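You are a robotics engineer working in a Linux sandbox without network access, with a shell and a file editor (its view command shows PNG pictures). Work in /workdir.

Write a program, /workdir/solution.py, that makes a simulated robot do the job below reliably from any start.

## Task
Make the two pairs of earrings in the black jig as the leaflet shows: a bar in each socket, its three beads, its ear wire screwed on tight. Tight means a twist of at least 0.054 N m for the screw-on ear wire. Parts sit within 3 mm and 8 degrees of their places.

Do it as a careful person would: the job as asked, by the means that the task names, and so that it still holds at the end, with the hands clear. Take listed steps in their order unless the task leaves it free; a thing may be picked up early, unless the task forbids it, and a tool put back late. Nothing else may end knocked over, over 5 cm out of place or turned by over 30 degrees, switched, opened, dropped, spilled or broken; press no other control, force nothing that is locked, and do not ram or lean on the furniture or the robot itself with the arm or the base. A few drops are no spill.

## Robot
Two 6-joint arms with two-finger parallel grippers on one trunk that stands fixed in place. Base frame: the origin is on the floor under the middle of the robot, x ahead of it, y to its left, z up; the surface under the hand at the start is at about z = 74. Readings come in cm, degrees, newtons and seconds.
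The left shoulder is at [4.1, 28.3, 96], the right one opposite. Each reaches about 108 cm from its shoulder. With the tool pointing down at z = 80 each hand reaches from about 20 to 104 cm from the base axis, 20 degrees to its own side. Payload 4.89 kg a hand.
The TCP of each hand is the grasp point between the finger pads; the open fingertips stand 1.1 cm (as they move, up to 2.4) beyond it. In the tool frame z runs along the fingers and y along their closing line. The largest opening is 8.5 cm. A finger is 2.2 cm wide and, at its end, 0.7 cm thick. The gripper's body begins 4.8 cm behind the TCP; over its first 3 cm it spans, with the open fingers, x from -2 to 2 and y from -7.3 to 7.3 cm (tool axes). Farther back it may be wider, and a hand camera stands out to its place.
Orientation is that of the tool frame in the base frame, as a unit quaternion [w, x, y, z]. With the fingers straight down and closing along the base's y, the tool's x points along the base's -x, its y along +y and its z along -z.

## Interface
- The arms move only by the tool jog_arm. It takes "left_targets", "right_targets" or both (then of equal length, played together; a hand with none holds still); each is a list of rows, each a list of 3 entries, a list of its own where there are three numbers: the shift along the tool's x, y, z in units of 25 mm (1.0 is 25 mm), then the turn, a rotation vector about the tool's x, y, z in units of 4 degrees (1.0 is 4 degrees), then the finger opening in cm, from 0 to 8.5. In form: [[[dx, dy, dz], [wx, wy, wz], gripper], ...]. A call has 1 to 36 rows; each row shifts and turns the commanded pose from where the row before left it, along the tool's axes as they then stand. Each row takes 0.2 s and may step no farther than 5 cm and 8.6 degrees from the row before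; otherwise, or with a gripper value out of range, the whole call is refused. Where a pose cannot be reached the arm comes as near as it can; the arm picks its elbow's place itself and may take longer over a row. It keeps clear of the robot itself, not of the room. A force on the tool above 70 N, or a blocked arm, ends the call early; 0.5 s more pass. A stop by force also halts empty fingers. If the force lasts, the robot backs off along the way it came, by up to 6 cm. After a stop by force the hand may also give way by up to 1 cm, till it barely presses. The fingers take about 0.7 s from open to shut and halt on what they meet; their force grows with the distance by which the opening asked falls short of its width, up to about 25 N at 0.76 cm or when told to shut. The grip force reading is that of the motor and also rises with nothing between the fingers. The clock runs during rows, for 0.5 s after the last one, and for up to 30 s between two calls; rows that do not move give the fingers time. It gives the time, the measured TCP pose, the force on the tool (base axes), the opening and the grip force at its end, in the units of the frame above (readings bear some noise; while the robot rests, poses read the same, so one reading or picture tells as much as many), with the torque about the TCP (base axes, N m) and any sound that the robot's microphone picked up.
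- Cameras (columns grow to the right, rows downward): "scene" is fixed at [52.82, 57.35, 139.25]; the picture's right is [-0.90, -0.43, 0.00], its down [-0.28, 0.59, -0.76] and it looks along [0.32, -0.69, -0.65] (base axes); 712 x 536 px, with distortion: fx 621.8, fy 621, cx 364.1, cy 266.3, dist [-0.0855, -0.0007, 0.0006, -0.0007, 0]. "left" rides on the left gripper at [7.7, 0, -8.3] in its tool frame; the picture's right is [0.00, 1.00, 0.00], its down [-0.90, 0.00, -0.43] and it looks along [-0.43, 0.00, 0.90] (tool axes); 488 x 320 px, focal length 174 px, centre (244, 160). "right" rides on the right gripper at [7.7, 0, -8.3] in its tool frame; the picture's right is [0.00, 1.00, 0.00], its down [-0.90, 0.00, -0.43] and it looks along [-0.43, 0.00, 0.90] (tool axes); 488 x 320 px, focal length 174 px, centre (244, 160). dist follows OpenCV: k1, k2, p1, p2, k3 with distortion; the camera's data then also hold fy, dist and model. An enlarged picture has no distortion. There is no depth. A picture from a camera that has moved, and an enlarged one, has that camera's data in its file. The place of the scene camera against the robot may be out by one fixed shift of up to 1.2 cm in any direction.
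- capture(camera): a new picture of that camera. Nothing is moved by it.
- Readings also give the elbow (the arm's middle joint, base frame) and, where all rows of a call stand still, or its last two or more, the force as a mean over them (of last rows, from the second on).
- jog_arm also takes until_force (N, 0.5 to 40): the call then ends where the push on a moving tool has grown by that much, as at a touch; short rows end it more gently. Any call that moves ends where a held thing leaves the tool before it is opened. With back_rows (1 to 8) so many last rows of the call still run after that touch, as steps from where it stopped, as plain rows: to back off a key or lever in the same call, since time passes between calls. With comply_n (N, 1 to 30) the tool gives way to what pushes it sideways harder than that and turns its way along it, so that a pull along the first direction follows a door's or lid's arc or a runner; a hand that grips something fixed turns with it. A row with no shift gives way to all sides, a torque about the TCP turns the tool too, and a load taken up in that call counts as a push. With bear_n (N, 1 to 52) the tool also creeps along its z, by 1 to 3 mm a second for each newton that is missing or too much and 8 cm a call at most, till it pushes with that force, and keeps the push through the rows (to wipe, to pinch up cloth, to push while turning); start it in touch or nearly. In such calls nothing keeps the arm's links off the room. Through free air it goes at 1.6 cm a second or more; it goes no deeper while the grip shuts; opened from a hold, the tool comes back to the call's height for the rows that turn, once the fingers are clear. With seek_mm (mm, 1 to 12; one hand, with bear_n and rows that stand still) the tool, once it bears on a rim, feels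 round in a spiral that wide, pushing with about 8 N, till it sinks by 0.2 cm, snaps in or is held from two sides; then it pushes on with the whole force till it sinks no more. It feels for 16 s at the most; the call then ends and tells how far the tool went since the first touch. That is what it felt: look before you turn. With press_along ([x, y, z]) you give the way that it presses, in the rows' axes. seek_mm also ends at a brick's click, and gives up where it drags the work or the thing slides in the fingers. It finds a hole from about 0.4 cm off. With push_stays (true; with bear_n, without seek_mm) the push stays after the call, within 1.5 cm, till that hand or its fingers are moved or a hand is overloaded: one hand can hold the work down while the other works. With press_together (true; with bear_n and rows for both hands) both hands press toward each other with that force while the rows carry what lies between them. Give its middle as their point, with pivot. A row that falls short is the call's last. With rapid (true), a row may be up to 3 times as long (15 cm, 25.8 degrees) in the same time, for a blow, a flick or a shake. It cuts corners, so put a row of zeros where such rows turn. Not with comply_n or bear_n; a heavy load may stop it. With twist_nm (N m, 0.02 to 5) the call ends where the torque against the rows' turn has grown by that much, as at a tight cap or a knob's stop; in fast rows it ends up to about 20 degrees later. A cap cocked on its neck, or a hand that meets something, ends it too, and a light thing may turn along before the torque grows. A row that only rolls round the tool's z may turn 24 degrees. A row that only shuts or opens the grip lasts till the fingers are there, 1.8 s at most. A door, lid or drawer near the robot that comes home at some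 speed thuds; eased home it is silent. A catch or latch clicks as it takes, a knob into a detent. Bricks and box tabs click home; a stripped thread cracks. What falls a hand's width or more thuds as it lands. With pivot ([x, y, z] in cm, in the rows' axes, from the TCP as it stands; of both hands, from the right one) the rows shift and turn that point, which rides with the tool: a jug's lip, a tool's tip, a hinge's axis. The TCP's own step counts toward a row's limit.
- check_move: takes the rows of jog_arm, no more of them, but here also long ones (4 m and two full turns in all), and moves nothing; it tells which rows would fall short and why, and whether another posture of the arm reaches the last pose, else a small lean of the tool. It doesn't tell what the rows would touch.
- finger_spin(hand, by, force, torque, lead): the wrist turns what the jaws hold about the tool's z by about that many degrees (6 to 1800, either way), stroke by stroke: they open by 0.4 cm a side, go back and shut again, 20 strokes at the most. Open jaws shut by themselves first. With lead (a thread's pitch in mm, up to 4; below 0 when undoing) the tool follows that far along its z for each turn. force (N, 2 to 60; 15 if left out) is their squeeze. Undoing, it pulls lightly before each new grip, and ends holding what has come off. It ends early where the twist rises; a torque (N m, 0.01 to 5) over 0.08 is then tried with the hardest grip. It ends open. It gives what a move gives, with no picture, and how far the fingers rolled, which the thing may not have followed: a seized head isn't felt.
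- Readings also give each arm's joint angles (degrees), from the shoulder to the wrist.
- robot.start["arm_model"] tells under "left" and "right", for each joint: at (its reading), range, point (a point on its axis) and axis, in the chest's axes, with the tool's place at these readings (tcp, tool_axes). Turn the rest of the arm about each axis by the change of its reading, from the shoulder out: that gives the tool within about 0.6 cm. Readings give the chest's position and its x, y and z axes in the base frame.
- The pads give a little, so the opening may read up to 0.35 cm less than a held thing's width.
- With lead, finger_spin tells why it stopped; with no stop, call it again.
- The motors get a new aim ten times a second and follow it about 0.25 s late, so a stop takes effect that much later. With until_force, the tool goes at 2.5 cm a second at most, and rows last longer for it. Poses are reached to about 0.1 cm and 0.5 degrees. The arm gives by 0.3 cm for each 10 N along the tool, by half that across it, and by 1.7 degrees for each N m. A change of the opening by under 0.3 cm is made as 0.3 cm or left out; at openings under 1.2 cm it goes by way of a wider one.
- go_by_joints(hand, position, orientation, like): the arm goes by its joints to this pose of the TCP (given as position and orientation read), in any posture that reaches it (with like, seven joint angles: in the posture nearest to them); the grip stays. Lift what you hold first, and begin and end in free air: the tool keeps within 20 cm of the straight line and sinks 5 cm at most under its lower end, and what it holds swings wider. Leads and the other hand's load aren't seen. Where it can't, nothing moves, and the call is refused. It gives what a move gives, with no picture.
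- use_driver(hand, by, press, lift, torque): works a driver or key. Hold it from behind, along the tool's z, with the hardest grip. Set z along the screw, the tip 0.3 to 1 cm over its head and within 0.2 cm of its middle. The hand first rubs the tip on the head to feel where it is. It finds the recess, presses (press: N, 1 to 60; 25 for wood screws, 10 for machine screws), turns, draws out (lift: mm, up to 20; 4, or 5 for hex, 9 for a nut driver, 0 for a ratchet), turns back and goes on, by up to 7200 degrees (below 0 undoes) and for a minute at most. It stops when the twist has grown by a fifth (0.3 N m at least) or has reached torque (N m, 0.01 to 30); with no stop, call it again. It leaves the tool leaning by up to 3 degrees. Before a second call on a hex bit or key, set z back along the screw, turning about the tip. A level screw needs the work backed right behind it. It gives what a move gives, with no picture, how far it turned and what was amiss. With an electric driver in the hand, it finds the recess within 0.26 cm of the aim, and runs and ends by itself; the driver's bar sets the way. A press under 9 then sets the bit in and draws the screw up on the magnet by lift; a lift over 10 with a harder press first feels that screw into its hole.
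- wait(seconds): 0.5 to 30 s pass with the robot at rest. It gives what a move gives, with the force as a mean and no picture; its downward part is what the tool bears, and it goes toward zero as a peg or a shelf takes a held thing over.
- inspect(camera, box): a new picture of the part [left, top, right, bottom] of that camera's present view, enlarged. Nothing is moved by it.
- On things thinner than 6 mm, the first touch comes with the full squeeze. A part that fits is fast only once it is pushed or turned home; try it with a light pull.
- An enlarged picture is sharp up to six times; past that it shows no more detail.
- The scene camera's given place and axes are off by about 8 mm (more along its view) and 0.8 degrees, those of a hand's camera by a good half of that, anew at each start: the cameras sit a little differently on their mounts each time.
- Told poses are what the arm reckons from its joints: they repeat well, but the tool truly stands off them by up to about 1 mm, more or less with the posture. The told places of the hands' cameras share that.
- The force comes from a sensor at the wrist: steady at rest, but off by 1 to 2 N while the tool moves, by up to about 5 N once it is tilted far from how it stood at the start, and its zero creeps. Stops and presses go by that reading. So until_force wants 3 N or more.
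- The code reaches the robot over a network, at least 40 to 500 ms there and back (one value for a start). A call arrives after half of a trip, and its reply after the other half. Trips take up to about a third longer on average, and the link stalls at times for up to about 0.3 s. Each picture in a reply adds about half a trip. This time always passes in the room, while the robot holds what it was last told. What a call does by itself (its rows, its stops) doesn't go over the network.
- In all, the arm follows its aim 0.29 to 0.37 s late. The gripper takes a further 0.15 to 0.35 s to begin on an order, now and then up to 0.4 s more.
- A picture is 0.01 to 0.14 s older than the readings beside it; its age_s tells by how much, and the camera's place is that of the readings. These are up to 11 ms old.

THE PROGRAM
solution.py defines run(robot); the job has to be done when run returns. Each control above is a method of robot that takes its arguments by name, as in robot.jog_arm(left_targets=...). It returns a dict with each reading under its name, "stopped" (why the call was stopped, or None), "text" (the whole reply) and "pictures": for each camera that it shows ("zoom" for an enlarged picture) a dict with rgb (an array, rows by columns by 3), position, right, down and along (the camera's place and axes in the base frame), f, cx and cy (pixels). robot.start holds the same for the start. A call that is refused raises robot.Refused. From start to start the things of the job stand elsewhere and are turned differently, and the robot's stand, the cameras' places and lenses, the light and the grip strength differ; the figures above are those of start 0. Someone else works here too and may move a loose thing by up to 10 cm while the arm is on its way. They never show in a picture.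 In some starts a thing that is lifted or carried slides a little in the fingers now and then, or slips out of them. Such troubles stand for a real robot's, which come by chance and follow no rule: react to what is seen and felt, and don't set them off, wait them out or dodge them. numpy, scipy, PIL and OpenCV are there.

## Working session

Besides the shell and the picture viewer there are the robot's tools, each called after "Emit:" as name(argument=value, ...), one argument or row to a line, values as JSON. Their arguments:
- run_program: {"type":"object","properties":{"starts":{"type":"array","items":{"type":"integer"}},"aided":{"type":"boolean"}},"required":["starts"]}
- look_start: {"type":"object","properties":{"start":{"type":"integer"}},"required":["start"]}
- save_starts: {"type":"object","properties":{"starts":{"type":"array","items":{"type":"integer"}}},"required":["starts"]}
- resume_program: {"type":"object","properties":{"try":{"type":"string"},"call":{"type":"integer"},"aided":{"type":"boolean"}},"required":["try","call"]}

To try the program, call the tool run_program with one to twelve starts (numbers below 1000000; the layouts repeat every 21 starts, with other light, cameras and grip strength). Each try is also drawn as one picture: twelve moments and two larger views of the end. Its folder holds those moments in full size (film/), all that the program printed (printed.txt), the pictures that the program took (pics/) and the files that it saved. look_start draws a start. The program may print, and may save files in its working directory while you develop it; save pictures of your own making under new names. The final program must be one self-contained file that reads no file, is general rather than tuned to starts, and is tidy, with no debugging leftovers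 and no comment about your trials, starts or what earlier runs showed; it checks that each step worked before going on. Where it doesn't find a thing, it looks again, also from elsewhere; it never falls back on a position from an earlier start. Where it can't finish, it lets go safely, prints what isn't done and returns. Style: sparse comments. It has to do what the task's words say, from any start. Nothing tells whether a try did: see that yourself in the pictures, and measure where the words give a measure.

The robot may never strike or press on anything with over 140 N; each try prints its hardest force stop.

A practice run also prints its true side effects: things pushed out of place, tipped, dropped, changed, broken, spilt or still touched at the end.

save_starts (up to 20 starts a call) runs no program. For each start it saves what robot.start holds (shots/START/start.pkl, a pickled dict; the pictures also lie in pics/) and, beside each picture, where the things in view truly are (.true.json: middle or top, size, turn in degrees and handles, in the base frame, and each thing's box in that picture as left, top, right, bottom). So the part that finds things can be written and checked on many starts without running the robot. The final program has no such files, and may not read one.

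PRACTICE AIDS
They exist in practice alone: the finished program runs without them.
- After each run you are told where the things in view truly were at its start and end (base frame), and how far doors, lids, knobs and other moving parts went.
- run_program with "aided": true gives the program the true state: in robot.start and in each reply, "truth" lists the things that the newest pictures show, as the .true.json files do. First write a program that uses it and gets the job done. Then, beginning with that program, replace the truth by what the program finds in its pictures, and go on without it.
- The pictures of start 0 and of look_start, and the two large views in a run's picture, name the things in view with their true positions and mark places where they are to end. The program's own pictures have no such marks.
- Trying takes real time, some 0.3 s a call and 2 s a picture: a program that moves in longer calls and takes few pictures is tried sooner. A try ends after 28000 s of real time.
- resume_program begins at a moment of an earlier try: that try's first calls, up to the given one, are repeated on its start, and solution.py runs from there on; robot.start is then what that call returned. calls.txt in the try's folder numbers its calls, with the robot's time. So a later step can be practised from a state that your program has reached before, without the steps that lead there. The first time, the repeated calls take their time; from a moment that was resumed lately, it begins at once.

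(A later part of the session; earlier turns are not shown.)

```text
truly, at the start (base frame, cm): earring bar middle [89.7, 13.3, 77.6], turned -90.0 degrees; chunky pink bicone middle [74.4, -13.8, 75.7], turned -157.0 degrees; silver rondelle middle [76.5, 23.8, 75.2], turned 71.0 degrees; chunky pink bicone middle [72.4, 23.7, 75.6], turned -6.0 degrees; earring bar middle [89.7, 17.9, 77.6], turned -90.0 degrees; chunky pink bicone middle [83.5, 14.5, 75.6], turned 142.0 degrees; silver rondelle middle [68.9, 16.9, 75.2], turned 171.0 degrees; chunky pink bicone middle [77.9, 16.9, 75.6], turned 96.0 degrees; earring bar middle [89.7, -13.7, 77.6], turned -90.0 degrees; chunky purple bicone middle [83.2, -17.5, 75.6], turned 14.0 degrees; silver rondelle middle [68.2, -17.0, 75.2], turned 144.0 degrees; chunky teal bicone middle [69.8, -25.7, 75.6], turned 59.0 degrees; earring bar middle [89.7, -18.3, 77.6], turned -90.0 degrees; chunky purple bicone middle [81.8, -33.5, 74.8], turned 38.0 degrees; silver rondelle middle [65.3, -3.7, 74.4], turned 120.0 degrees; chunky teal bicone middle [90.6, -30.9, 74.8], turned 60.0 degrees
truly, at the end (base frame, cm): earring bar middle [84.2, 2.0, 78.8], turned -90.0 degrees; chunky pink bicone middle [72.4, -15.3, 75.5], turned 82.0 degrees; silver rondelle middle [84.2, 6.4, 79.1], turned 140.0 degrees; chunky pink bicone middle [72.4, 23.7, 75.6], turned -6.0 degrees; earring bar middle [84.2, 6.4, 78.8], turned -90.0 degrees; chunky pink bicone middle [84.2, 2.1, 77.9], turned 157.0 degrees; silver rondelle middle [84.2, 2.1, 79.1], turned 156.0 degrees; chunky pink bicone middle [84.2, 6.4, 77.9], turned 23.0 degrees; earring bar middle [84.2, -2.4, 78.8], turned -92.0 degrees; chunky purple bicone middle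 [84.3, -2.4, 77.9], turned 67.0 degrees; silver rondelle middle [36.7, -48.5, 0.6], turned 110.0 degrees; chunky teal bicone middle [69.8, -25.7, 75.6], turned 59.0 degrees; earring bar middle [84.2, -6.8, 78.8], turned -92.0 degrees; chunky purple bicone middle [84.2, -6.9, 77.9], turned 68.0 degrees; silver rondelle middle [84.3, -2.4, 79.1], turned 133.0 degrees; chunky teal bicone middle [90.6, -30.9, 74.8], turned 60.0 degrees
18 cal left [84.13 -0.13 76.36] 0.03 [-0.2   0.08 -0.35  0.21 -0.23  0.74] 1.0
35 cal right [84.2  -0.28 76.36] -0.11 [ 0.06 -0.34  0.08  0.54 -0.09 -0.95] 0.99
37 leaflet [18.2   3.2  -2.48] 1.400000000000004 0.9
92 survey missing [] t 153.4
291 TROUBLE rondelle 2 <run_path>.Trouble: the hand was stopped on its way stopped in row 1 (right hand): the held thing left the tool; the commanded pose is now the measured one 0.0
308 TROUBLE rondelle 2 <run_path>.Trouble: the rondelle is not where it was None 2.48
312 not there rondelle [-18.93  -3.49  -2.11]
344 drag rondelle right [ 0.01  0.01 -0.27] [-1.8  0.   0. ] [0. 0. 0.] [ 0.  -0.2  0.4]
345 dragged [-1.84 -0.02 -0.49] [0.3 0.  0.3] None
354 not there rondelle [-17.98 -25.74  -1.53]
412 plan rondelle 3 right [-2.1  -9.06 -0.16] lies 86 tilt 0 [-0.91  0.    2.17] 2.721233448417593 5.6 None t 807.4
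414 TROUBLE rondelle 3 <run_path>.Trouble: the rondelle is not where it was None 2.69
426 not there rondelle [-2.1  -9.06 -0.16]
903 Traceback (most recent call last):
  File "solution.py", line 1599, in run
    assemble(bench)
    ~~~~~~~~^^^^^^^
  File "solution.py", line 1572, in assemble
    add_part(bench, socket)
    ~~~~~~~~^^^^^^^^^^^^^^^
  File "solution.py", line 1378, in add_part
    part = supply(bench, name, socket, tried)
  File "solution.py", line 1371, in supply
    raise LookupError(f'no {name} is to be found')
LookupError: no rondelle is to be found

Stopped because no rondelle is to be found. Not done: earring 1: pink, wire, tightening; earring 2: pink, wire, tightening; earring 3: teal, wire, tightening; earring 4: rondelle, teal, wire, tightening
calls 905 real 2080 cpu 583

start 66: the program ran to its end; ended at 1863 s after 805 calls; force stops 0; side effects: none; picture: runs/041_start66/film.png
truly, at the start (base frame, cm): earring bar middle [89.7, 8.3, 77.6], turned -90.0 degrees; chunky pink bicone middle [65.5, 6.2, 74.8], turned -173.0 degrees; silver rondelle middle [70.4, -11.7, 75.2], turned 64.0 degrees; chunky pink bicone middle [71.4, 23.6, 74.8], turned 163.0 degrees; earring bar middle [89.7, 12.9, 77.6], turned -90.0 degrees; chunky pink bicone middle [71.2, -1.3, 75.6], turned 91.0 degrees; silver rondelle middle [78.9, 14.6, 75.2], turned -147.0 degrees; chunky pink bicone middle [69.0, 2.8, 75.6], turned 79.0 degrees; earring bar middle [89.7, -18.7, 77.6], turned -90.0 degrees; chunky purple bicone middle [65.2, -2.3, 74.8], turned -175.0 degrees; silver rondelle middle [81.9, 11.5, 75.2], turned 67.0 degrees; chunky teal bicone middle [75.8, 10.1, 75.6], turned 34.0 degrees; earring bar middle [89.7, -23.3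, 77.6], turned -90.0 degrees; chunky purple bicone middle [79.5, -29.1, 75.6], turned -90.0 degrees; silver rondelle middle [69.0, -16.9, 75.2], turned -76.0 degrees; chunky teal bicone middle [77.7, -34.1, 74.8], turned -116.0 degrees
truly, at the end (base frame, cm): earring bar middle [84.2, -3.0, 78.8], turned -95.0 degrees; chunky pink bicone middle [84.1, -3.0, 80.3], turned -174.0 degrees; silver rondelle middle [84.2, -7.4, 79.1], turned 69.0 degrees; chunky pink bicone middle [84.1, 1.4, 77.9], turned -153.0 degrees; earring bar middle [84.1, 1.4, 78.8], turned -92.0 degrees; chunky pink bicone middle [84.1, -2.9, 77.9], turned 71.0 degrees; chunky pink bicone middle [84.1, 1.4, 80.3], turned 46.0 degrees; earring bar middle [84.2, -7.4, 78.8], turned -95.0 degrees; chunky purple bicone middle [84.1, -11.8, 77.9], turned -106.0 degrees; chunky teal bicone middle [84.1, -11.8, 80.3], turned -7.0 degrees; earring bar middle [84.2, -11.8, 78.8], turned -91.0 degrees; chunky purple bicone middle [84.1, -7.3, 77.9], turned -108.0 degrees; silver rondelle middle [84.1, -11.8, 79.1], turned -49.0 degrees; chunky teal bicone middle [84.1, -7.3, 80.3], turned 2.0 degrees; screw-on ear wire middle [84.3, 1.1, 82.6], turned 126.0 degrees; screw-on ear wire middle [84.5, -11.9, 82.6], turned 163.0 degrees
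18 cal left [84.02 -5.15 76.39] 0.12 [-0.39  0.48 -0.43 -0.17 -0.59  0.67] 0.99
35 cal right [84.18 -5.22 76.48] -0.01 [-0.24 -0.19  0.35  0.45  0.    0.67] 0.98
37 leaflet [17.   -4.8  -2.48] -6.999999999999998 0.81
92 survey missing [] t 160.4
410 push wire True 0.33 [-0.   -0.01] [-2.   1.3  3. ]
413 caught? 0.64 0.69 -0.01 of 0.36 lean 52
418 push wire True 0.34 [ 0.15 -0.05] [-2.   1.6  2.5]
421 caught? 0.64 0.7 0.01 of 0.32 lean 51
426 push wire True 0.37 [-0.12  0.04] [-2.   1.4  2.1]
429 caught? 0.65 0.67 0.04 of 0.3 lean 51
436 push wire True 0.37 [-0.06  0.12] [-2.   1.2  2.5]
439 caught? 0.66 0.68 0.02 of 0.36 lean 51
445 push wire True 0.35 [ 0.01 -0.06] [-2.   1.2  2.3]
448 caught? 0.69 0.67 0.01 of 0.28 lean 51
453 push wire True 0.14 [ 0.2  -0.02] [-0.59  3.4   1.4 ]
512 tight 14 9 0.26 1.22 t 1074.9
518 plan wire 1 right [-16.31   3.8   -1.11] lies 90 tilt 0 [ 0.92 -1.03  1.87] 3.8576500067501915 3.5 None t 1083.4
525 LAY DOWN wire 1
547 push wire True 0.09 [0.07 0.09] [-2.3  0.2  0.6]
607 tight 14 23 0.33 1.25 t 1330.7
613 plan wire 2 right [-16.16 -25.1   -1.09] lies 89 tilt 0 [2.7  0.46 1.95] 1.55 5.9 None t 1334.1
620 LAY DOWN wire 2
642 push wire True 0.08 [0.   0.05] [-3.   0.2  0.4]
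702 tight 14 18 0.29 1.22 t 1585.7
708 plan wire 3 left [-18.87  19.06  -1.87] lies 89 tilt 0 [-0.67  0.9   1.93] 4.234123192162413 1.7 None t 1594.0
716 LAY DOWN wire 3
741 push wire True 0.07 [0.07 0.11] [-1.3  0.9  1.1]
797 tight 13 181 0.36 1.25 t 1843.5
calls 806 real 3476 cpu 120

start 67: the program ran to its end; ended at 1498 s after 805 calls; force stops 0; side effects: none; picture: runs/041_start67/film.png
truly, at the start (base frame, cm): earring bar middle [89.7, 18.3, 77.6], turned -90.0 degrees; chunky pink bicone middle [65.3, -8.7, 74.8], turned -74.0 degrees; silver rondelle middle [81.0, 23.7, 75.2], turned 5.0 degrees; chunky pink bicone middle [72.2, 33.1, 74.8], turned -78.0 degrees; earring bar middle [89.7, 22.9, 77.6], turned -90.0 degrees; chunky pink bicone middle [69.2, 16.6, 75.6], turned 45.0 degrees; silver rondelle middle [70.6, 10.6, 75.2], turned -38.0 degrees; chunky pink bicone middle [71.1, 2.5, 75.6], turned 180.0 degrees; earring bar middle [89.7, -8.7, 77.6], turned -90.0 degrees; chunky purple bicone middle [74.0, -10.0, 75.6], turned 77.0 degrees; silver rondelle middle [76.9, -6.1, 75.2], turned 76.0 degrees; chunky teal bicone middle [65.4, -17.8, 74.8], turned -166.0 degrees; earring bar middle [89.7, -13.3, 77.6], turned -90.0 degrees; chunky purple bicone middle [82.3, -18.8, 75.6], turned -117.0 degrees; silver rondelle middle [70.4, -6.2, 75.2], turned 102.0 degrees; chunky teal bicone middle [85.5, -20.2, 75.6], turned -78.0 degrees
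truly, at the end (base frame, cm): earring bar middle [84.3, 7.0, 78.8], turned -93.0 degrees; chunky pink bicone middle [84.3, 6.9, 80.3], turned -72.0 degrees; chunky pink bicone middle [84.3, 11.3, 77.9], turned 117.0 degrees; earring bar middle [84.3, 11.4, 78.8], turned -93.0 degrees; chunky pink bicone middle [84.4, 6.9, 77.9], turned 27.0 degrees; chunky pink bicone middle [84.3, 11.3, 80.3], turned -162.0 degrees; earring bar middle [84.3, 2.5, 78.8], turned -90.0 degrees; chunky purple bicone middle [84.4, 2.5, 77.9], turned 72.0 degrees; silver rondelle middle [84.4, 2.5, 79.1], turned 134.0 degrees; chunky teal bicone middle [84.3, -1.8, 80.3], turned -135.0 degrees; earring bar middle [84.3, -1.9, 78.8], turned -89.0 degrees; chunky purple bicone middle [84.3, -1.8, 77.9], turned -64.0 degrees; silver rondelle middle [84.3, -1.8, 79.1], turned 101.0 degrees; chunky teal bicone middle [84.4, 2.5, 80.3], turned -130.0 degrees; screw-on ear wire middle [84.4, 6.7, 82.6], turned 114.0 degrees; screw-on ear wire middle [84.5, 11.1, 82.6], turned 123.0 degrees
18 cal left [84.27  4.68 76.58] 0.15 [-0.35 -0.12  0.06 -0.35  0.    0.2 ] 0.96
35 cal right [84.13  4.79 76.41] 0.22 [-0.5  -0.28 -0.14 -0.24 -0.21  0.8 ] 0.99
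38 leaflet [16.2  -8.   -2.48] 3.552713678800501e-15 0.93
96 survey missing [] t 122.8
291 TROUBLE rondelle 2 <run_path>.Trouble: the rondelle is not where it was None 2.48
295 not there rondelle [ -7.33 -10.89  -1.27]
351 LAY DOWN pink 0
450 push wire True 0.29 [ 0.04 -0.04] [0.3 0.5 1.1]
453 caught? 0.64 0.65 0.02 of 0.32 lean 45
458 push wire True 0.31 [ 0.07 -0.04] [ 0.2 -0.1  0.8]
461 caught? 0.62 0.66 0.01 of 0.31 lean 45
467 push wire True 0.08 [-0.18  0.06] [0.3 0.4 0.2]
533 tight 14 16 0.16 1.21 t 878.5
551 push wire True 0.08 [-0.03  0.01] [ 0.9 -0.  -0.5]
616 tight 14 7 0.17 1.21 t 1071.8
635 push wire True 0.08 [0.04 0.05] [-1.  -0.1 -1. ]
698 tight 14 8 0.23 1.36 t 1264.9
704 plan wire 3 left [-18.96  -5.66  -1.67] lies 87 tilt 0 [-0.57 -1.    2.05] 4.25902071215739 2.2 None t 1267.7
711 LAY DOWN wire 3
734 push wire True 0.14 [ 0.02 -0.07] [ 0.8 -1.  -0.2]
797 tight 13 170 0.15 1.21 t 1485.3
calls 806 real 3196 cpu 101

start 68: the program ran to its end; ended at 1884 s after 901 calls; force stops 0; side effects: none; picture: runs/041_start68/film.png
truly, at the start (base frame, cm): earring bar middle [89.7, 3.3, 77.6], turned -90.0 degrees; chunky pink bicone middle [73.1, 0.5, 75.6], turned 75.0 degrees; silver rondelle middle [81.2, 13.5, 75.2], turned -9.0 degrees; chunky pink bicone middle [77.1, 6.9, 75.6], turned 31.0 degrees; earring bar middle [89.7, 7.9, 77.6], turned -90.0 degrees; chunky pink bicone middle [90.6, 18.6, 74.8], turned -52.0 degrees; silver rondelle middle [71.2, 15.4, 75.2], turned 150.0 degrees; chunky pink bicone middle [78.8, 2.7, 75.6], turned 117.0 degrees; earring bar middle [89.7, -23.7, 77.6], turned -90.0 degrees; chunky purple bicone middle [70.4, -7.5, 75.6], turned 112.0 degrees; silver rondelle middle [70.7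, -17.8, 75.2], turned -67.0 degrees; chunky teal bicone middle [78.9, -0.8, 75.6], turned 50.0 degrees; earring bar middle [89.7, -28.3, 77.6], turned -90.0 degrees; chunky purple bicone middle [83.6, -32.6, 75.6], turned -13.0 degrees; silver rondelle middle [83.6, -22.6, 75.2], turned -127.0 degrees; chunky teal bicone middle [72.9, -43.9, 74.8], turned 168.0 degrees
truly, at the end (base frame, cm): chunky pink bicone middle [84.3, -8.0, 80.3], turned 75.0 degrees; chunky pink bicone middle [84.2, -3.6, 80.3], turned 2.0 degrees; chunky pink bicone middle [84.2, -3.7, 77.9], turned -19.0 degrees; silver rondelle middle [84.2, -16.9, 79.1], turned 92.0 degrees; chunky pink bicone middle [84.3, -8.1, 77.9], turned 115.0 degrees; earring bar middle [84.2, -12.5, 78.8], turned -93.0 degrees; chunky purple bicone middle [84.2, -16.9, 77.9], turned 137.0 degrees; silver rondelle middle [84.2, -12.5, 79.1], turned -57.0 degrees; chunky teal bicone middle [84.2, -12.5, 80.3], turned 79.0 degrees; earring bar middle [84.2, -16.8, 78.8], turned -89.0 degrees; chunky purple bicone middle [84.2, -12.5, 77.9], turned -151.0 degrees; chunky teal bicone middle [84.2, -16.8, 80.3], turned -143.0 degrees; screw-on ear wire middle [84.4, -7.8, 82.6], turned -136.0 degrees; screw-on ear wire middle [84.5, -3.8, 82.6], turned 155.0 degrees; screw-on ear wire middle [84.5, -12.6, 82.6], turned 159.0 degrees; screw-on ear wire middle [84.4, -17.0, 82.6], turned 150.0 degrees
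18 cal left [ 84.16 -10.22  76.43] -0.02 [ 0.25 -0.41  0.14 -0.13  0.1   0.21] 1.0
35 cal right [ 84.2  -10.17  76.45] 0.31 [ 0.65 -0.16  0.14 -0.5   0.07 -0.11] 0.98
37 leaflet [16.2  -2.   -2.48] -2.799999999999997 0.87
96 survey missing [] t 157.8
225 TROUBLE purple 2 <run_path>.Trouble: the fingers did not close on the purple None 2.81
229 not there purple [ -0.71 -22.39  -0.92]
433 push wire True 0.07 [-0.02 -0.09] [-1.2 -0.8  2.9]
496 tight 13 157 0.19 1.25 t 968.2
502 plan wire 1 left [-18.52  16.3   -1.88] lies 88 tilt 0 [-0.66  1.02  1.93] 4.277163735248011 2.4 None t 975.7
509 LAY DOWN wire 1
510 TROUBLE wire 1 <run_path>.Trouble: the hand was stopped on its way stopped in row 13 (left hand): the held thing left the tool; the commanded pose is now the measured one 0.0
528 LAY DOWN wire 1
549 LAY DOWN wire 1
569 LAY DOWN wire 1
589 LAY DOWN wire 1
609 LAY DOWN wire 1
629 LAY DOWN wire 1
652 push wire True 0.09 [0.06 0.03] [ 0.1 -0.  -0.5]
714 tight 13 180 0.14 1.25 t 1425.6
733 push wire True 0.07 [-0.04  0.08] [ 0.4  0.7 -1.1]
805 tight 14 13 0.23 1.25 t 1647.9
823 push wire True 0.13 [0.05 0.02] [ 1.4   0.69 -1.3 ]
893 tight 14 11 0.14 1.25 t 1868.0
calls 902 real 3679 cpu 144

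start 69: the program ran to its end; ended at 1442 s after 773 calls; force stops 0; side effects: none; picture: runs/041_start69/film.png
truly, at the start (base frame, cm): earring bar middle [89.7, 13.3, 77.6], turned -90.0 degrees; chunky pink bicone middle [68.0, 2.5, 75.6], turned -91.0 degrees; silver rondelle middle [76.0, 20.7, 75.2], turned 118.0 degrees; chunky pink bicone middle [71.1, 14.2, 75.6], turned -137.0 degrees; earring bar middle [89.7, 17.9, 77.6], turned -90.0 degrees; chunky pink bicone middle [73.0, 6.6, 75.6], turned -131.0 degrees; silver rondelle middle [82.8, 28.4, 74.4], turned -45.0 degrees; chunky pink bicone middle [78.4, 25.4, 75.6], turned -42.0 degrees; earring bar middle [89.7, -13.7, 77.6], turned -90.0 degrees; chunky purple bicone middle [76.0, -16.6, 75.6], turned 26.0 degrees; silver rondelle middle [70.2, -25.3, 75.2], turned -136.0 degrees; chunky teal bicone middle [69.0, 5.4, 75.6], turned 98.0 degrees; earring bar middle [89.7, -18.3, 77.6], turned -90.0 degrees; chunky purple bicone middle [74.0, -25.7, 75.6], turned 51.0 degrees; silver rondelle middle [72.1, -2.9, 75.2], turned -99.0 degrees; chunky teal bicone middle [86.0, -32.4, 74.8], turned -62.0 degrees
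truly, at the end (base frame, cm): earring bar middle [84.2, 2.0, 78.8], turned -91.0 degrees; chunky pink bicone middle [84.1, 2.0, 80.3], turned -69.0 degrees; silver rondelle middle [84.1, 2.0, 79.1], turned 112.0 degrees; chunky pink bicone middle [84.2, 6.4, 80.3], turned -132.0 degrees; earring bar middle [84.2, 6.4, 78.8], turned -93.0 degrees; chunky pink bicone middle [84.1, 2.0, 77.9], turned -151.0 degrees; silver rondelle middle [84.2, 6.4, 79.1], turned 8.0 degrees; chunky pink bicone middle [84.2, 6.4, 77.9], turned -108.0 degrees; earring bar middle [84.2, -2.4, 78.8], turned -93.0 degrees; chunky purple bicone middle [84.2, -2.4, 77.9], turned 25.0 degrees; silver rondelle middle [84.2, -6.9, 79.1], turned -108.0 degrees; chunky teal bicone middle [84.2, -2.3, 80.3], turned 93.0 degrees; earring bar middle [84.2, -6.8, 78.8], turned -93.0 degrees; chunky purple bicone middle [84.2, -6.9, 77.9], turned -63.0 degrees; silver rondelle middle [84.2, -2.3, 79.1], turned -94.0 degrees; chunky teal bicone middle [84.2, -6.8, 80.3], turned -34.0 degrees
18 cal left [84.26 -0.25 76.53] 0.07 [ 0.1  -0.05 -0.13  0.14  0.04  0.18] 0.99
35 cal right [84.18 -0.22 76.47] 0.13 [-0.2   0.02 -0.12 -0.15 -0.19 -0.06] 0.97
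37 leaflet [17.8  -9.2  -2.48] 7.000000000000007 0.91
92 survey missing [] t 121.3
178 TROUBLE pink 0 <run_path>.Trouble: the hand was stopped on its way stopped in row 9 (left hand): the held thing left the tool; the commanded pose is now the measured one 0.0
204 push pink True -0.24 [0.01 0.  ] [0.1 0.1 2.2]
321 TROUBLE rondelle 3 <run_path>.Trouble: the rondelle is not where it was None 2.47
325 not there rondelle [-14.07 -25.09  -1.27]
441 push wire True 0.08 [0.02 0.04] [-0.2 -1.2  2.1]
499 tight 14 17 0.21 1.2 t 826.4
519 push wire True 0.09 [-0.01 -0.05] [-0.2 -1.6  1. ]
577 tight 14 16 0.32 1.25 t 1009.5
596 push wire True 0.08 [0.07 0.  ] [-0.6 -1.7  1.6]
653 tight 13 166 0.26 1.25 t 1189.6
659 plan wire 3 right [-16.03 -15.99  -1.1 ] lies 93 tilt 12 [ 1.28 -0.9   1.77] 3.4256064610727357 5.5 None t 1192.1
666 LAY DOWN wire 3
667 TROUBLE wire 3 <run_path>.Trouble: the hand was stopped on its way stopped in row 6 (right hand): the held thing left the tool; the commanded pose is now the measured one 0.0
674 plan wire 3 right [-15.83  -8.75  -1.1 ] lies 90 tilt 0 [ 0.89 -0.84  1.91] 4.395946104527031 2.4 None t 1218.2
680 LAY DOWN wire 3
705 push wire True 0.15 [0.08 0.01] [2.7 2.2 2.1]
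765 tight 14 26 0.22 1.2 t 1428.4
calls 774 real 3079 cpu 117

start 70: the program ran to its end; ended at 1325 s after 751 calls; force stops 0; side effects: none; picture: runs/041_start70/film.png
truly, at the start (base frame, cm): earring bar middle [89.7, 13.3, 77.6], turned -90.0 degrees; chunky pink bicone middle [61.4, -5.6, 74.7], turned 117.0 degrees; silver rondelle middle [73.2, 17.5, 75.2], turned 154.0 degrees; chunky pink bicone middle [69.7, -0.5, 75.6], turned -49.0 degrees; earring bar middle [89.7, 17.9, 77.6], turned -90.0 degrees; chunky pink bicone middle [76.4, 28.4, 74.8], turned 128.0 degrees; silver rondelle middle [76.5, 8.9, 75.2], turned -114.0 degrees; chunky pink bicone middle [70.6, 24.3, 75.6], turned -93.0 degrees; earring bar middle [89.7, -13.7, 77.6], turned -90.0 degrees; chunky purple bicone middle [65.3, -13.7, 74.8], turned 87.0 degrees; silver rondelle middle [69.6, -15.0, 75.2], turned -109.0 degrees; chunky teal bicone middle [72.9, 7.1, 75.6], turned 151.0 degrees; earring bar middle [89.7, -18.3, 77.6], turned -90.0 degrees; chunky purple bicone middle [81.3, -33.6, 74.8], turned -67.0 degrees; silver rondelle middle [75.5, -13.7, 75.2], turned 110.0 degrees; chunky teal bicone middle [75.4, -21.8, 75.6], turned 136.0 degrees
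truly, at the end (base frame, cm): earring bar middle [84.1, 2.0, 78.8], turned -91.0 degrees; chunky pink bicone middle [84.1, 2.0, 80.3], turned 139.0 degrees; silver rondelle middle [84.1, 6.4, 79.1], turned 128.0 degrees; chunky pink bicone middle [84.1, 2.0, 77.9], turned -17.0 degrees; earring bar middle [84.1, 6.4, 78.8], turned -94.0 degrees; chunky pink bicone middle [84.1, 6.4, 77.9], turned 161.0 degrees; silver rondelle middle [84.1, 2.0, 79.1], turned -116.0 degrees; chunky pink bicone middle [84.1, 6.4, 80.3], turned -31.0 degrees; earring bar middle [84.1, -2.4, 78.8], turned -92.0 degrees; chunky purple bicone middle [84.1, -2.5, 77.9], turned 163.0 degrees; silver rondelle middle [84.1, -6.8, 79.1], turned -98.0 degrees; chunky teal bicone middle [84.1, -6.8, 80.3], turned 138.0 degrees; earring bar middle [84.1, -6.8, 78.8], turned -93.0 degrees; chunky purple bicone middle [84.1, -6.8, 77.9], turned -18.0 degrees; silver rondelle middle [84.1, -2.4, 79.1], turned 138.0 degrees; chunky teal bicone middle [84.1, -2.5, 80.3], turned 133.0 degrees
18 cal left [84.19 -0.32 76.52] -0.2 [ 0.2   0.09 -0.15 -0.19 -0.59 -0.26] 1.0
35 cal right [84.17 -0.26 76.37] -1.06 [ 0.06 -0.64  0.3   0.08  0.01 -0.76] 0.97
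37 leaflet [17.8  -1.6  -2.48] -5.599999999999998 0.95
92 survey missing [] t 98.0
125 push bar False -0.06 [-0.01  0.  ] [-0.4  0.6  3.6]
397 plan wire 0 left [-15.82   7.01  -1.1 ] lies 88 tilt 0 [ 1.1  -0.9   1.84] 4.235661769659404 2.1 None t 535.5
404 LAY DOWN wire 0
423 push wire True 0.13 [0. 0.] [ 1.1  0.3 -0.2]
479 tight 13 182 0.2 1.2 t 752.7
502 push wire True 0.28 [ 0.   -0.03] [ 1.97 -3.56  0.3 ]
505 caught? 0.7 0.71 0.05 of 0.38 lean 53
511 push wire True 0.14 [ 0.13 -0.01] [ 2.15 -2.66 -0.2 ]
568 tight 13 179 0.31 1.24 t 937.5
574 plan wire 2 right [  0.17 -18.59  -1.11] lies 87 tilt 0 [-0.66 -0.71  1.85] 4.202751622704455 2.1 None t 943.5
581 LAY DOWN wire 2
604 push wire True 0.35 [-0.01  0.02] [ 1.26 -3.18  0.2 ]
607 caught? 0.64 0.64 0.0 of 0.38 lean 50
612 push wire True 0.12 [0.15 0.04] [ 2.37 -3.96 -0.5 ]
668 tight 13 170 0.2 1.2 t 1143.9
688 push wire True 0.15 [-0.03 -0.04] [ 0.7  0.6 -1.1]
743 tight 13 178 0.19 1.2 t 1312.9
calls 752 real 2837 cpu 95

start 71: the program ran to its end; ended at 1432 s after 774 calls; force stops 0; side effects: none; picture: runs/041_start71/film.png
truly, at the start (base frame, cm): earring bar middle [89.7, 13.3, 77.6], turned -90.0 degrees; chunky pink bicone middle [74.1, 10.6, 75.6], turned -33.0 degrees; silver rondelle middle [69.7, -10.9, 75.2], turned 142.0 degrees; chunky pink bicone middle [73.0, -7.7, 75.6], turned 177.0 degrees; earring bar middle [89.7, 17.9, 77.6], turned -90.0 degrees; chunky pink bicone middle [82.0, 29.7, 74.8], turned -114.0 degrees; silver rondelle middle [66.0, 20.8, 74.4], turned 142.0 degrees; chunky pink bicone middle [71.5, 6.2, 75.6], turned -63.0 degrees; earring bar middle [89.7, -13.7, 77.6], turned -90.0 degrees; chunky purple bicone middle [69.1, -5.6, 75.6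], turned 178.0 degrees; silver rondelle middle [82.7, -20.1, 75.2], turned -47.0 degrees; chunky teal bicone middle [65.3, -5.2, 74.8], turned 105.0 degrees; earring bar middle [89.7, -18.3, 77.6], turned -90.0 degrees; chunky purple bicone middle [73.0, -25.1, 75.6], turned 179.0 degrees; silver rondelle middle [71.5, -1.0, 75.2], turned -35.0 degrees; chunky teal bicone middle [90.0, -32.8, 74.8], turned -36.0 degrees
truly, at the end (base frame, cm): chunky pink bicone middle [84.2, 2.0, 77.9], turned -63.0 degrees; silver rondelle middle [84.2, -6.9, 79.1], turned 135.0 degrees; chunky pink bicone middle [84.2, 2.0, 80.3], turned -172.0 degrees; earring bar middle [84.2, 6.3, 78.8], turned -94.0 degrees; chunky pink bicone middle [84.2, 6.3, 77.9], turned 116.0 degrees; silver rondelle middle [84.2, 6.3, 79.1], turned 130.0 degrees; chunky pink bicone middle [84.2, 6.3, 80.3], turned -75.0 degrees; earring bar middle [84.2, -2.5, 78.8], turned -86.0 degrees; chunky purple bicone middle [84.2, -2.5, 77.9], turned -153.0 degrees; silver rondelle middle [84.2, -2.5, 79.1], turned -60.0 degrees; chunky teal bicone middle [84.2, -2.5, 80.3], turned 128.0 degrees; earring bar middle [84.2, -6.9, 78.8], turned -94.0 degrees; chunky purple bicone middle [84.2, -6.9, 77.9], turned -64.0 degrees; silver rondelle middle [84.2, 2.0, 79.1], turned -48.0 degrees; chunky teal bicone middle [84.2, -6.9, 80.3], turned 3.0 degrees; screw-on ear wire middle [84.4, -7.1, 82.6], turned 127.0 degrees
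18 cal left [84.13 -0.3  76.54] -0.21 [-0.2  -0.05 -0.1   0.14  0.27  1.28] 0.99
35 cal right [84.16 -0.19 76.34] 0.04 [ 0.1   0.16 -0.48 -0.37  0.23  0.39] 0.95
37 leaflet [15.8   6.4  -2.48] -2.799999999999997 0.95
92 survey missing [] t 115.4
408 push wire True 0.08 [0.02 0.03] [ 0.1 -1.3  0.8]
467 tight 14 15 0.2 1.2 t 776.7
473 plan wire 1 left [-15.73  11.84  -1.07] lies 90 tilt 0 [ 0.82 -0.75  1.9 ] 4.093567117161146 1.8 None t 779.4
480 LAY DOWN wire 1
503 push wire True 0.32 [ 0.05 -0.05] [1.1 1.2 2.2]
506 caught? 0.72 0.73 0.03 of 0.34 lean 52
511 push wire True 0.18 [0.13 0.09] [1.4 1.6 1.7]
566 tight 13 184 0.18 1.2 t 987.9
572 plan wire 2 right [-15.44 -15.89  -1.12] lies 88 tilt 0 [ 0.46 -0.93  1.9 ] 4.475452225715302 2.5 None t 994.3
579 LAY DOWN wire 2
603 push wire True 0.27 [0.   0.05] [0.1 1.  2.3]
606 caught? 0.68 0.66 0.01 of 0.32 lean 52
611 push wire True 0.09 [0.13 0.06] [0.3 1.8 1.7]
667 tight 13 44 0.2 1.2 t 1198.9
673 plan wire 3 left [-15.34   3.21  -1.13] lies 88 tilt 0 [0.46 1.03 1.91] 4.27301928450555 2.5 None t 1205.3
680 LAY DOWN wire 3
708 push wire True 0.06 [-0.05 -0.  ] [-0.4 -1.2  1.2]
766 tight 14 9 0.19 1.2 t 1418.5
calls 775 real 2898 cpu 114

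start 72: the program ran to its end; ended at 1506 s after 758 calls; force stops 0; side effects: none; picture: runs/041_start72/film.png
truly, at the start (base frame, cm): earring bar middle [89.7, 13.3, 77.6], turned -90.0 degrees; chunky pink bicone middle [72.4, 23.0, 75.6], turned 64.0 degrees; silver rondelle middle [65.5, -5.1, 74.4], turned 100.0 degrees; chunky pink bicone middle [81.5, 14.6, 75.6], turned 75.0 degrees; earring bar middle [89.7, 17.9, 77.6], turned -90.0 degrees; chunky pink bicone middle [73.4, -10.6, 75.6], turned -125.0 degrees; silver rondelle middle [68.0, -14.1, 75.2], turned 180.0 degrees; chunky pink bicone middle [68.1, 6.1, 75.6], turned 32.0 degrees; earring bar middle [89.7, -13.7, 77.6], turned -90.0 degrees; chunky purple bicone middle [72.5, 0.0, 75.6], turned 98.0 degrees; silver rondelle middle [68.8, -19.1, 75.2], turned -113.0 degrees; chunky teal bicone middle [72.5, -5.5, 75.6], turned -82.0 degrees; earring bar middle [89.7, -18.3, 77.6], turned -90.0 degrees; chunky purple bicone middle [89.9, -28.4, 74.8], turned -151.0 degrees; silver rondelle middle [65.8, -1.0, 74.4], turned 160.0 degrees; chunky teal bicone middle [77.6, -30.9, 74.8], turned 9.0 degrees
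truly, at the end (base frame, cm): earring bar middle [84.2, 2.0, 78.8], turned -92.0 degrees; chunky pink bicone middle [84.2, 6.5, 80.3], turned 40.0 degrees; silver rondelle middle [84.2, 2.0, 79.1], turned 117.0 degrees; chunky pink bicone middle [84.2, 6.5, 77.9], turned 69.0 degrees; chunky pink bicone middle [84.2, 2.0, 80.3], turned -134.0 degrees; chunky pink bicone middle [84.2, 2.0, 77.9], turned -64.0 degrees; earring bar middle [84.2, -2.5, 78.8], turned -91.0 degrees; chunky purple bicone middle [84.2, -2.5, 77.9], turned 74.0 degrees; silver rondelle middle [84.1, -6.9, 79.1], turned -94.0 degrees; chunky teal bicone middle [84.2, -2.5, 80.3], turned -90.0 degrees; earring bar middle [84.2, -6.8, 78.8], turned -94.0 degrees; chunky purple bicone middle [84.1, -6.9, 77.9], turned -18.0 degrees; silver rondelle middle [84.2, 6.5, 79.1], turned 139.0 degrees; chunky teal bicone middle [84.1, -6.9, 80.3], turned 49.0 degrees; screw-on ear wire middle [84.4, 1.7, 82.6], turned 130.0 degrees; screw-on ear wire middle [84.5, -6.9, 82.6], turned 170.0 degrees
18 cal left [84.16 -0.25 76.51] 0.12 [-0.08  0.4   0.08 -0.02 -0.47 -0.57] 0.99
35 cal right [84.22 -0.2  76.53] -0.62 [-0.13 -0.78  1.11 -1.02  0.05 -0.68] 0.99
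37 leaflet [15.8  -7.6  -2.48] 7.000000000000007 0.98
92 survey missing [] t 112.7
171 not there pink [-2.7  14.9  -0.88]
402 plan wire 0 left [-6.03 29.14 -1.96] lies 90 tilt 0 [-0.67  0.9   1.87] 4.230685118902322 2.0 None t 556.0
409 LAY DOWN wire 0
416 plan wire 0 left [-8.58 25.44 -1.07] lies 88 tilt 0 [ 0.67 -0.9   1.92] 3.835769417084284 2.4 None t 677.1
422 LAY DOWN wire 0
441 push wire True 0.06 [-0.01 -0.02] [ 0.7 -1.4  2.5]
501 tight 14 10 0.34 1.2 t 886.8
523 push wire True 0.08 [ 0.   -0.01] [ 0.5 -1.   1.7]
579 tight 13 183 0.29 1.2 t 1078.4
585 plan wire 2 right [ -0.06 -13.49  -1.07] lies 87 tilt 0 [-0.81  0.75  1.82] 4.109928750470387 2.0 None t 1085.5
592 LAY DOWN wire 2
615 push wire True 0.09 [ 0.03 -0.02] [1.19 0.51 0.3 ]
671 tight 13 171 0.29 1.2 t 1300.0
694 push wire True 0.08 [ 0.04 -0.  ] [ 1.51 -0.58  0.4 ]
750 tight 13 172 0.25 1.2 t 1492.0
calls 759 real 3173 cpu 108

start 73: the program ran to its end; ended at 1396 s after 769 calls; force stops 0; side effects: none; picture: runs/041_start73/film.png
truly, at the start (base frame, cm): earring bar middle [94.7, 3.3, 77.6], turned -90.0 degrees; chunky pink bicone middle [73.1, -2.5, 75.6], turned -139.0 degrees; silver rondelle middle [77.5, 18.2, 74.4], turned -9.0 degrees; chunky pink bicone middle [78.6, 4.7, 75.6], turned 18.0 degrees; earring bar middle [94.7, 7.9, 77.6], turned -90.0 degrees; chunky pink bicone middle [77.5, 10.2, 75.6], turned 157.0 degrees; silver rondelle middle [73.0, 12.6, 75.2], turned -108.0 degrees; chunky pink bicone middle [75.8, -11.6, 75.6], turned 43.0 degrees; earring bar middle [94.7, -23.7, 77.6], turned -90.0 degrees; chunky purple bicone middle [73.1, -25.5, 75.6], turned 14.0 degrees; silver rondelle middle [73.2, -16.5, 75.2], turned 141.0 degrees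; chunky teal bicone middle [81.3, -0.9, 75.6], turned 77.0 degrees; earring bar middle [94.7, -28.3, 77.6], turned -90.0 degrees; chunky purple bicone middle [97.2, -43.5, 74.8], turned -30.0 degrees; silver rondelle middle [83.8, -25.6, 75.2], turned 51.0 degrees; chunky teal bicone middle [91.3, -39.2, 74.8], turned -109.0 degrees
truly, at the end (base frame, cm): earring bar middle [89.2, -8.0, 78.8], turned -92.0 degrees; chunky pink bicone middle [89.2, -3.6, 80.3], turned 125.0 degrees; chunky pink bicone middle [89.2, -8.0, 77.9], turned 117.0 degrees; chunky pink bicone middle [89.1, -3.6, 77.9], turned 28.0 degrees; chunky pink bicone middle [89.2, -8.0, 80.3], turned 35.0 degrees; earring bar middle [89.2, -12.4, 78.8], turned -89.0 degrees; chunky purple bicone middle [89.3, -12.5, 77.9], turned 72.0 degrees; silver rondelle middle [89.3, -16.8, 79.1], turned 165.0 degrees; chunky teal bicone middle [89.3, -12.4, 80.3], turned 75.0 degrees; earring bar middle [89.2, -16.8, 78.8], turned -93.0 degrees; chunky purple bicone middle [89.3, -16.8, 77.9], turned 26.0 degrees; silver rondelle middle [89.2, -12.4, 79.1], turned 35.0 degrees; chunky teal bicone middle [89.3, -16.8, 80.3], turned -10.0 degrees; screw-on ear wire middle [89.5, -3.8, 82.6], turned 149.0 degrees; screw-on ear wire middle [89.4, -8.3, 82.6], turned 124.0 degrees; screw-on ear wire middle [89.4, -17.1, 82.6], turned 122.0 degrees
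18 cal left [ 89.15 -10.21  76.55] 0.07 [-0.55 -0.07 -0.11 -0.52  0.16  0.12] 0.99
35 cal right [ 89.18 -10.13  76.48] 0.51 [ 0.16 -0.53 -0.11  0.14  0.21 -0.87] 0.97
37 leaflet [18.2   1.2  -2.48] 2.8000000000000043 0.93
92 survey missing [] t 117.7
105 TROUBLE bar 0 <run_path>.Trouble: the hand was stopped on its way stopped in row 1 (left hand): the held thing left the tool; the commanded pose is now the measured one 0.0
122 push bar True 0.23 [ 0.02 -0.02] [-0.6  0.2  0.1]
342 push pink True 2.03 [-0.07 -0.02] [ 0.7  -0.41  1.3 ]
349 push pink True -0.21 [ 0.05 -0.15] [1.   0.09 2.  ]
426 push wire True 0.36 [ 0.01 -0.01] [-2.6  2.7  3.1]
429 caught? 0.77 0.76 0.02 of 0.38 lean 50
434 push wire True 0.38 [ 0.07 -0.09] [-2.1  1.9  3. ]
437 caught? 0.72 0.76 -0.01 of 0.29 lean 49
443 push wire True 0.39 [-0.19 -0.05] [-2.4  2.1  2.6]
446 caught? 0.72 0.7 -0.02 of 0.35 lean 50
451 push wire True 0.4 [-0.04  0.11] [-2.1  1.4  2.9]
454 caught? 0.69 0.64 -0.0 of 0.37 lean 50
460 push wire True 0.37 [-0.05 -0.19] [-1.5  3.4  3.2]
463 caught? 0.72 0.7 0.02 of 0.34 lean 51
469 push wire True 0.14 [ 0.22 -0.09] [-0.9  1.4  3.3]
527 tight 14 15 0.25 1.2 t 845.0
545 push wire True 0.1 [ 0.07 -0.02] [-1.7  1.2  3.3]
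604 tight 14 17 0.25 1.2 t 1022.3
624 push wire True 0.22 [ 0.05 -0.01] [-0.7   0.31  0.6 ]
682 tight 13 150 0.3 1.2 t 1199.0
702 push wire True 0.1 [-0.02 -0.04] [-0.01 -0.8   1.9 ]
761 tight 14 16 0.32 1.2 t 1382.6
calls 770 real 3058 cpu 97
```

```bash
cd /workdir; ls; ls runs | tail -30; wc -l src/*.py; cat build.py
```

```text
build.py
dev
pics
runs
shots
solution.py
src
start0
w
039_start54
039_start56
039_start57
039_start59
039_start60
039_start61
040_start1
040_start10
040_start11
040_start12
040_start14
040_start16
040_start18
040_start19
040_start3
040_start5
040_start54
040_start7
041_start62
041_start63
041_start64
041_start65
041_start66
041_start67
041_start68
041_start69
041_start70
041_start71
041_start72
041_start73
  171 src/a_base.py
  142 src/b_arm.py
   86 src/c_jig.py
  126 src/d_shapes.py
  126 src/e_fit.py
  113 src/f_bench.py
  176 src/g_find.py
  206 src/h_plan.py
  268 src/i_handle.py
  131 src/j_screw.py
   59 src/k_run.py
 1604 total
import sys,glob,os
src=''.join(open(f).read() for f in sorted(glob.glob('/workdir/src/*.py')))
if len(sys.argv)==1:
    src=''.join(l for l in src.splitlines(True) if '#DBG' not in l)
else:
    src+='\nONLY = %s\n'%os.environ.get('ONLY','(0,1,2,3)')
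for extra in sys.argv[1:]:
    src+=open(f'/workdir/dev/{extra}.py').read()
open('/workdir/solution.py','w').write(src)
compile(src,'solution.py','exec')
print(len(src.splitlines()),'lines')
```

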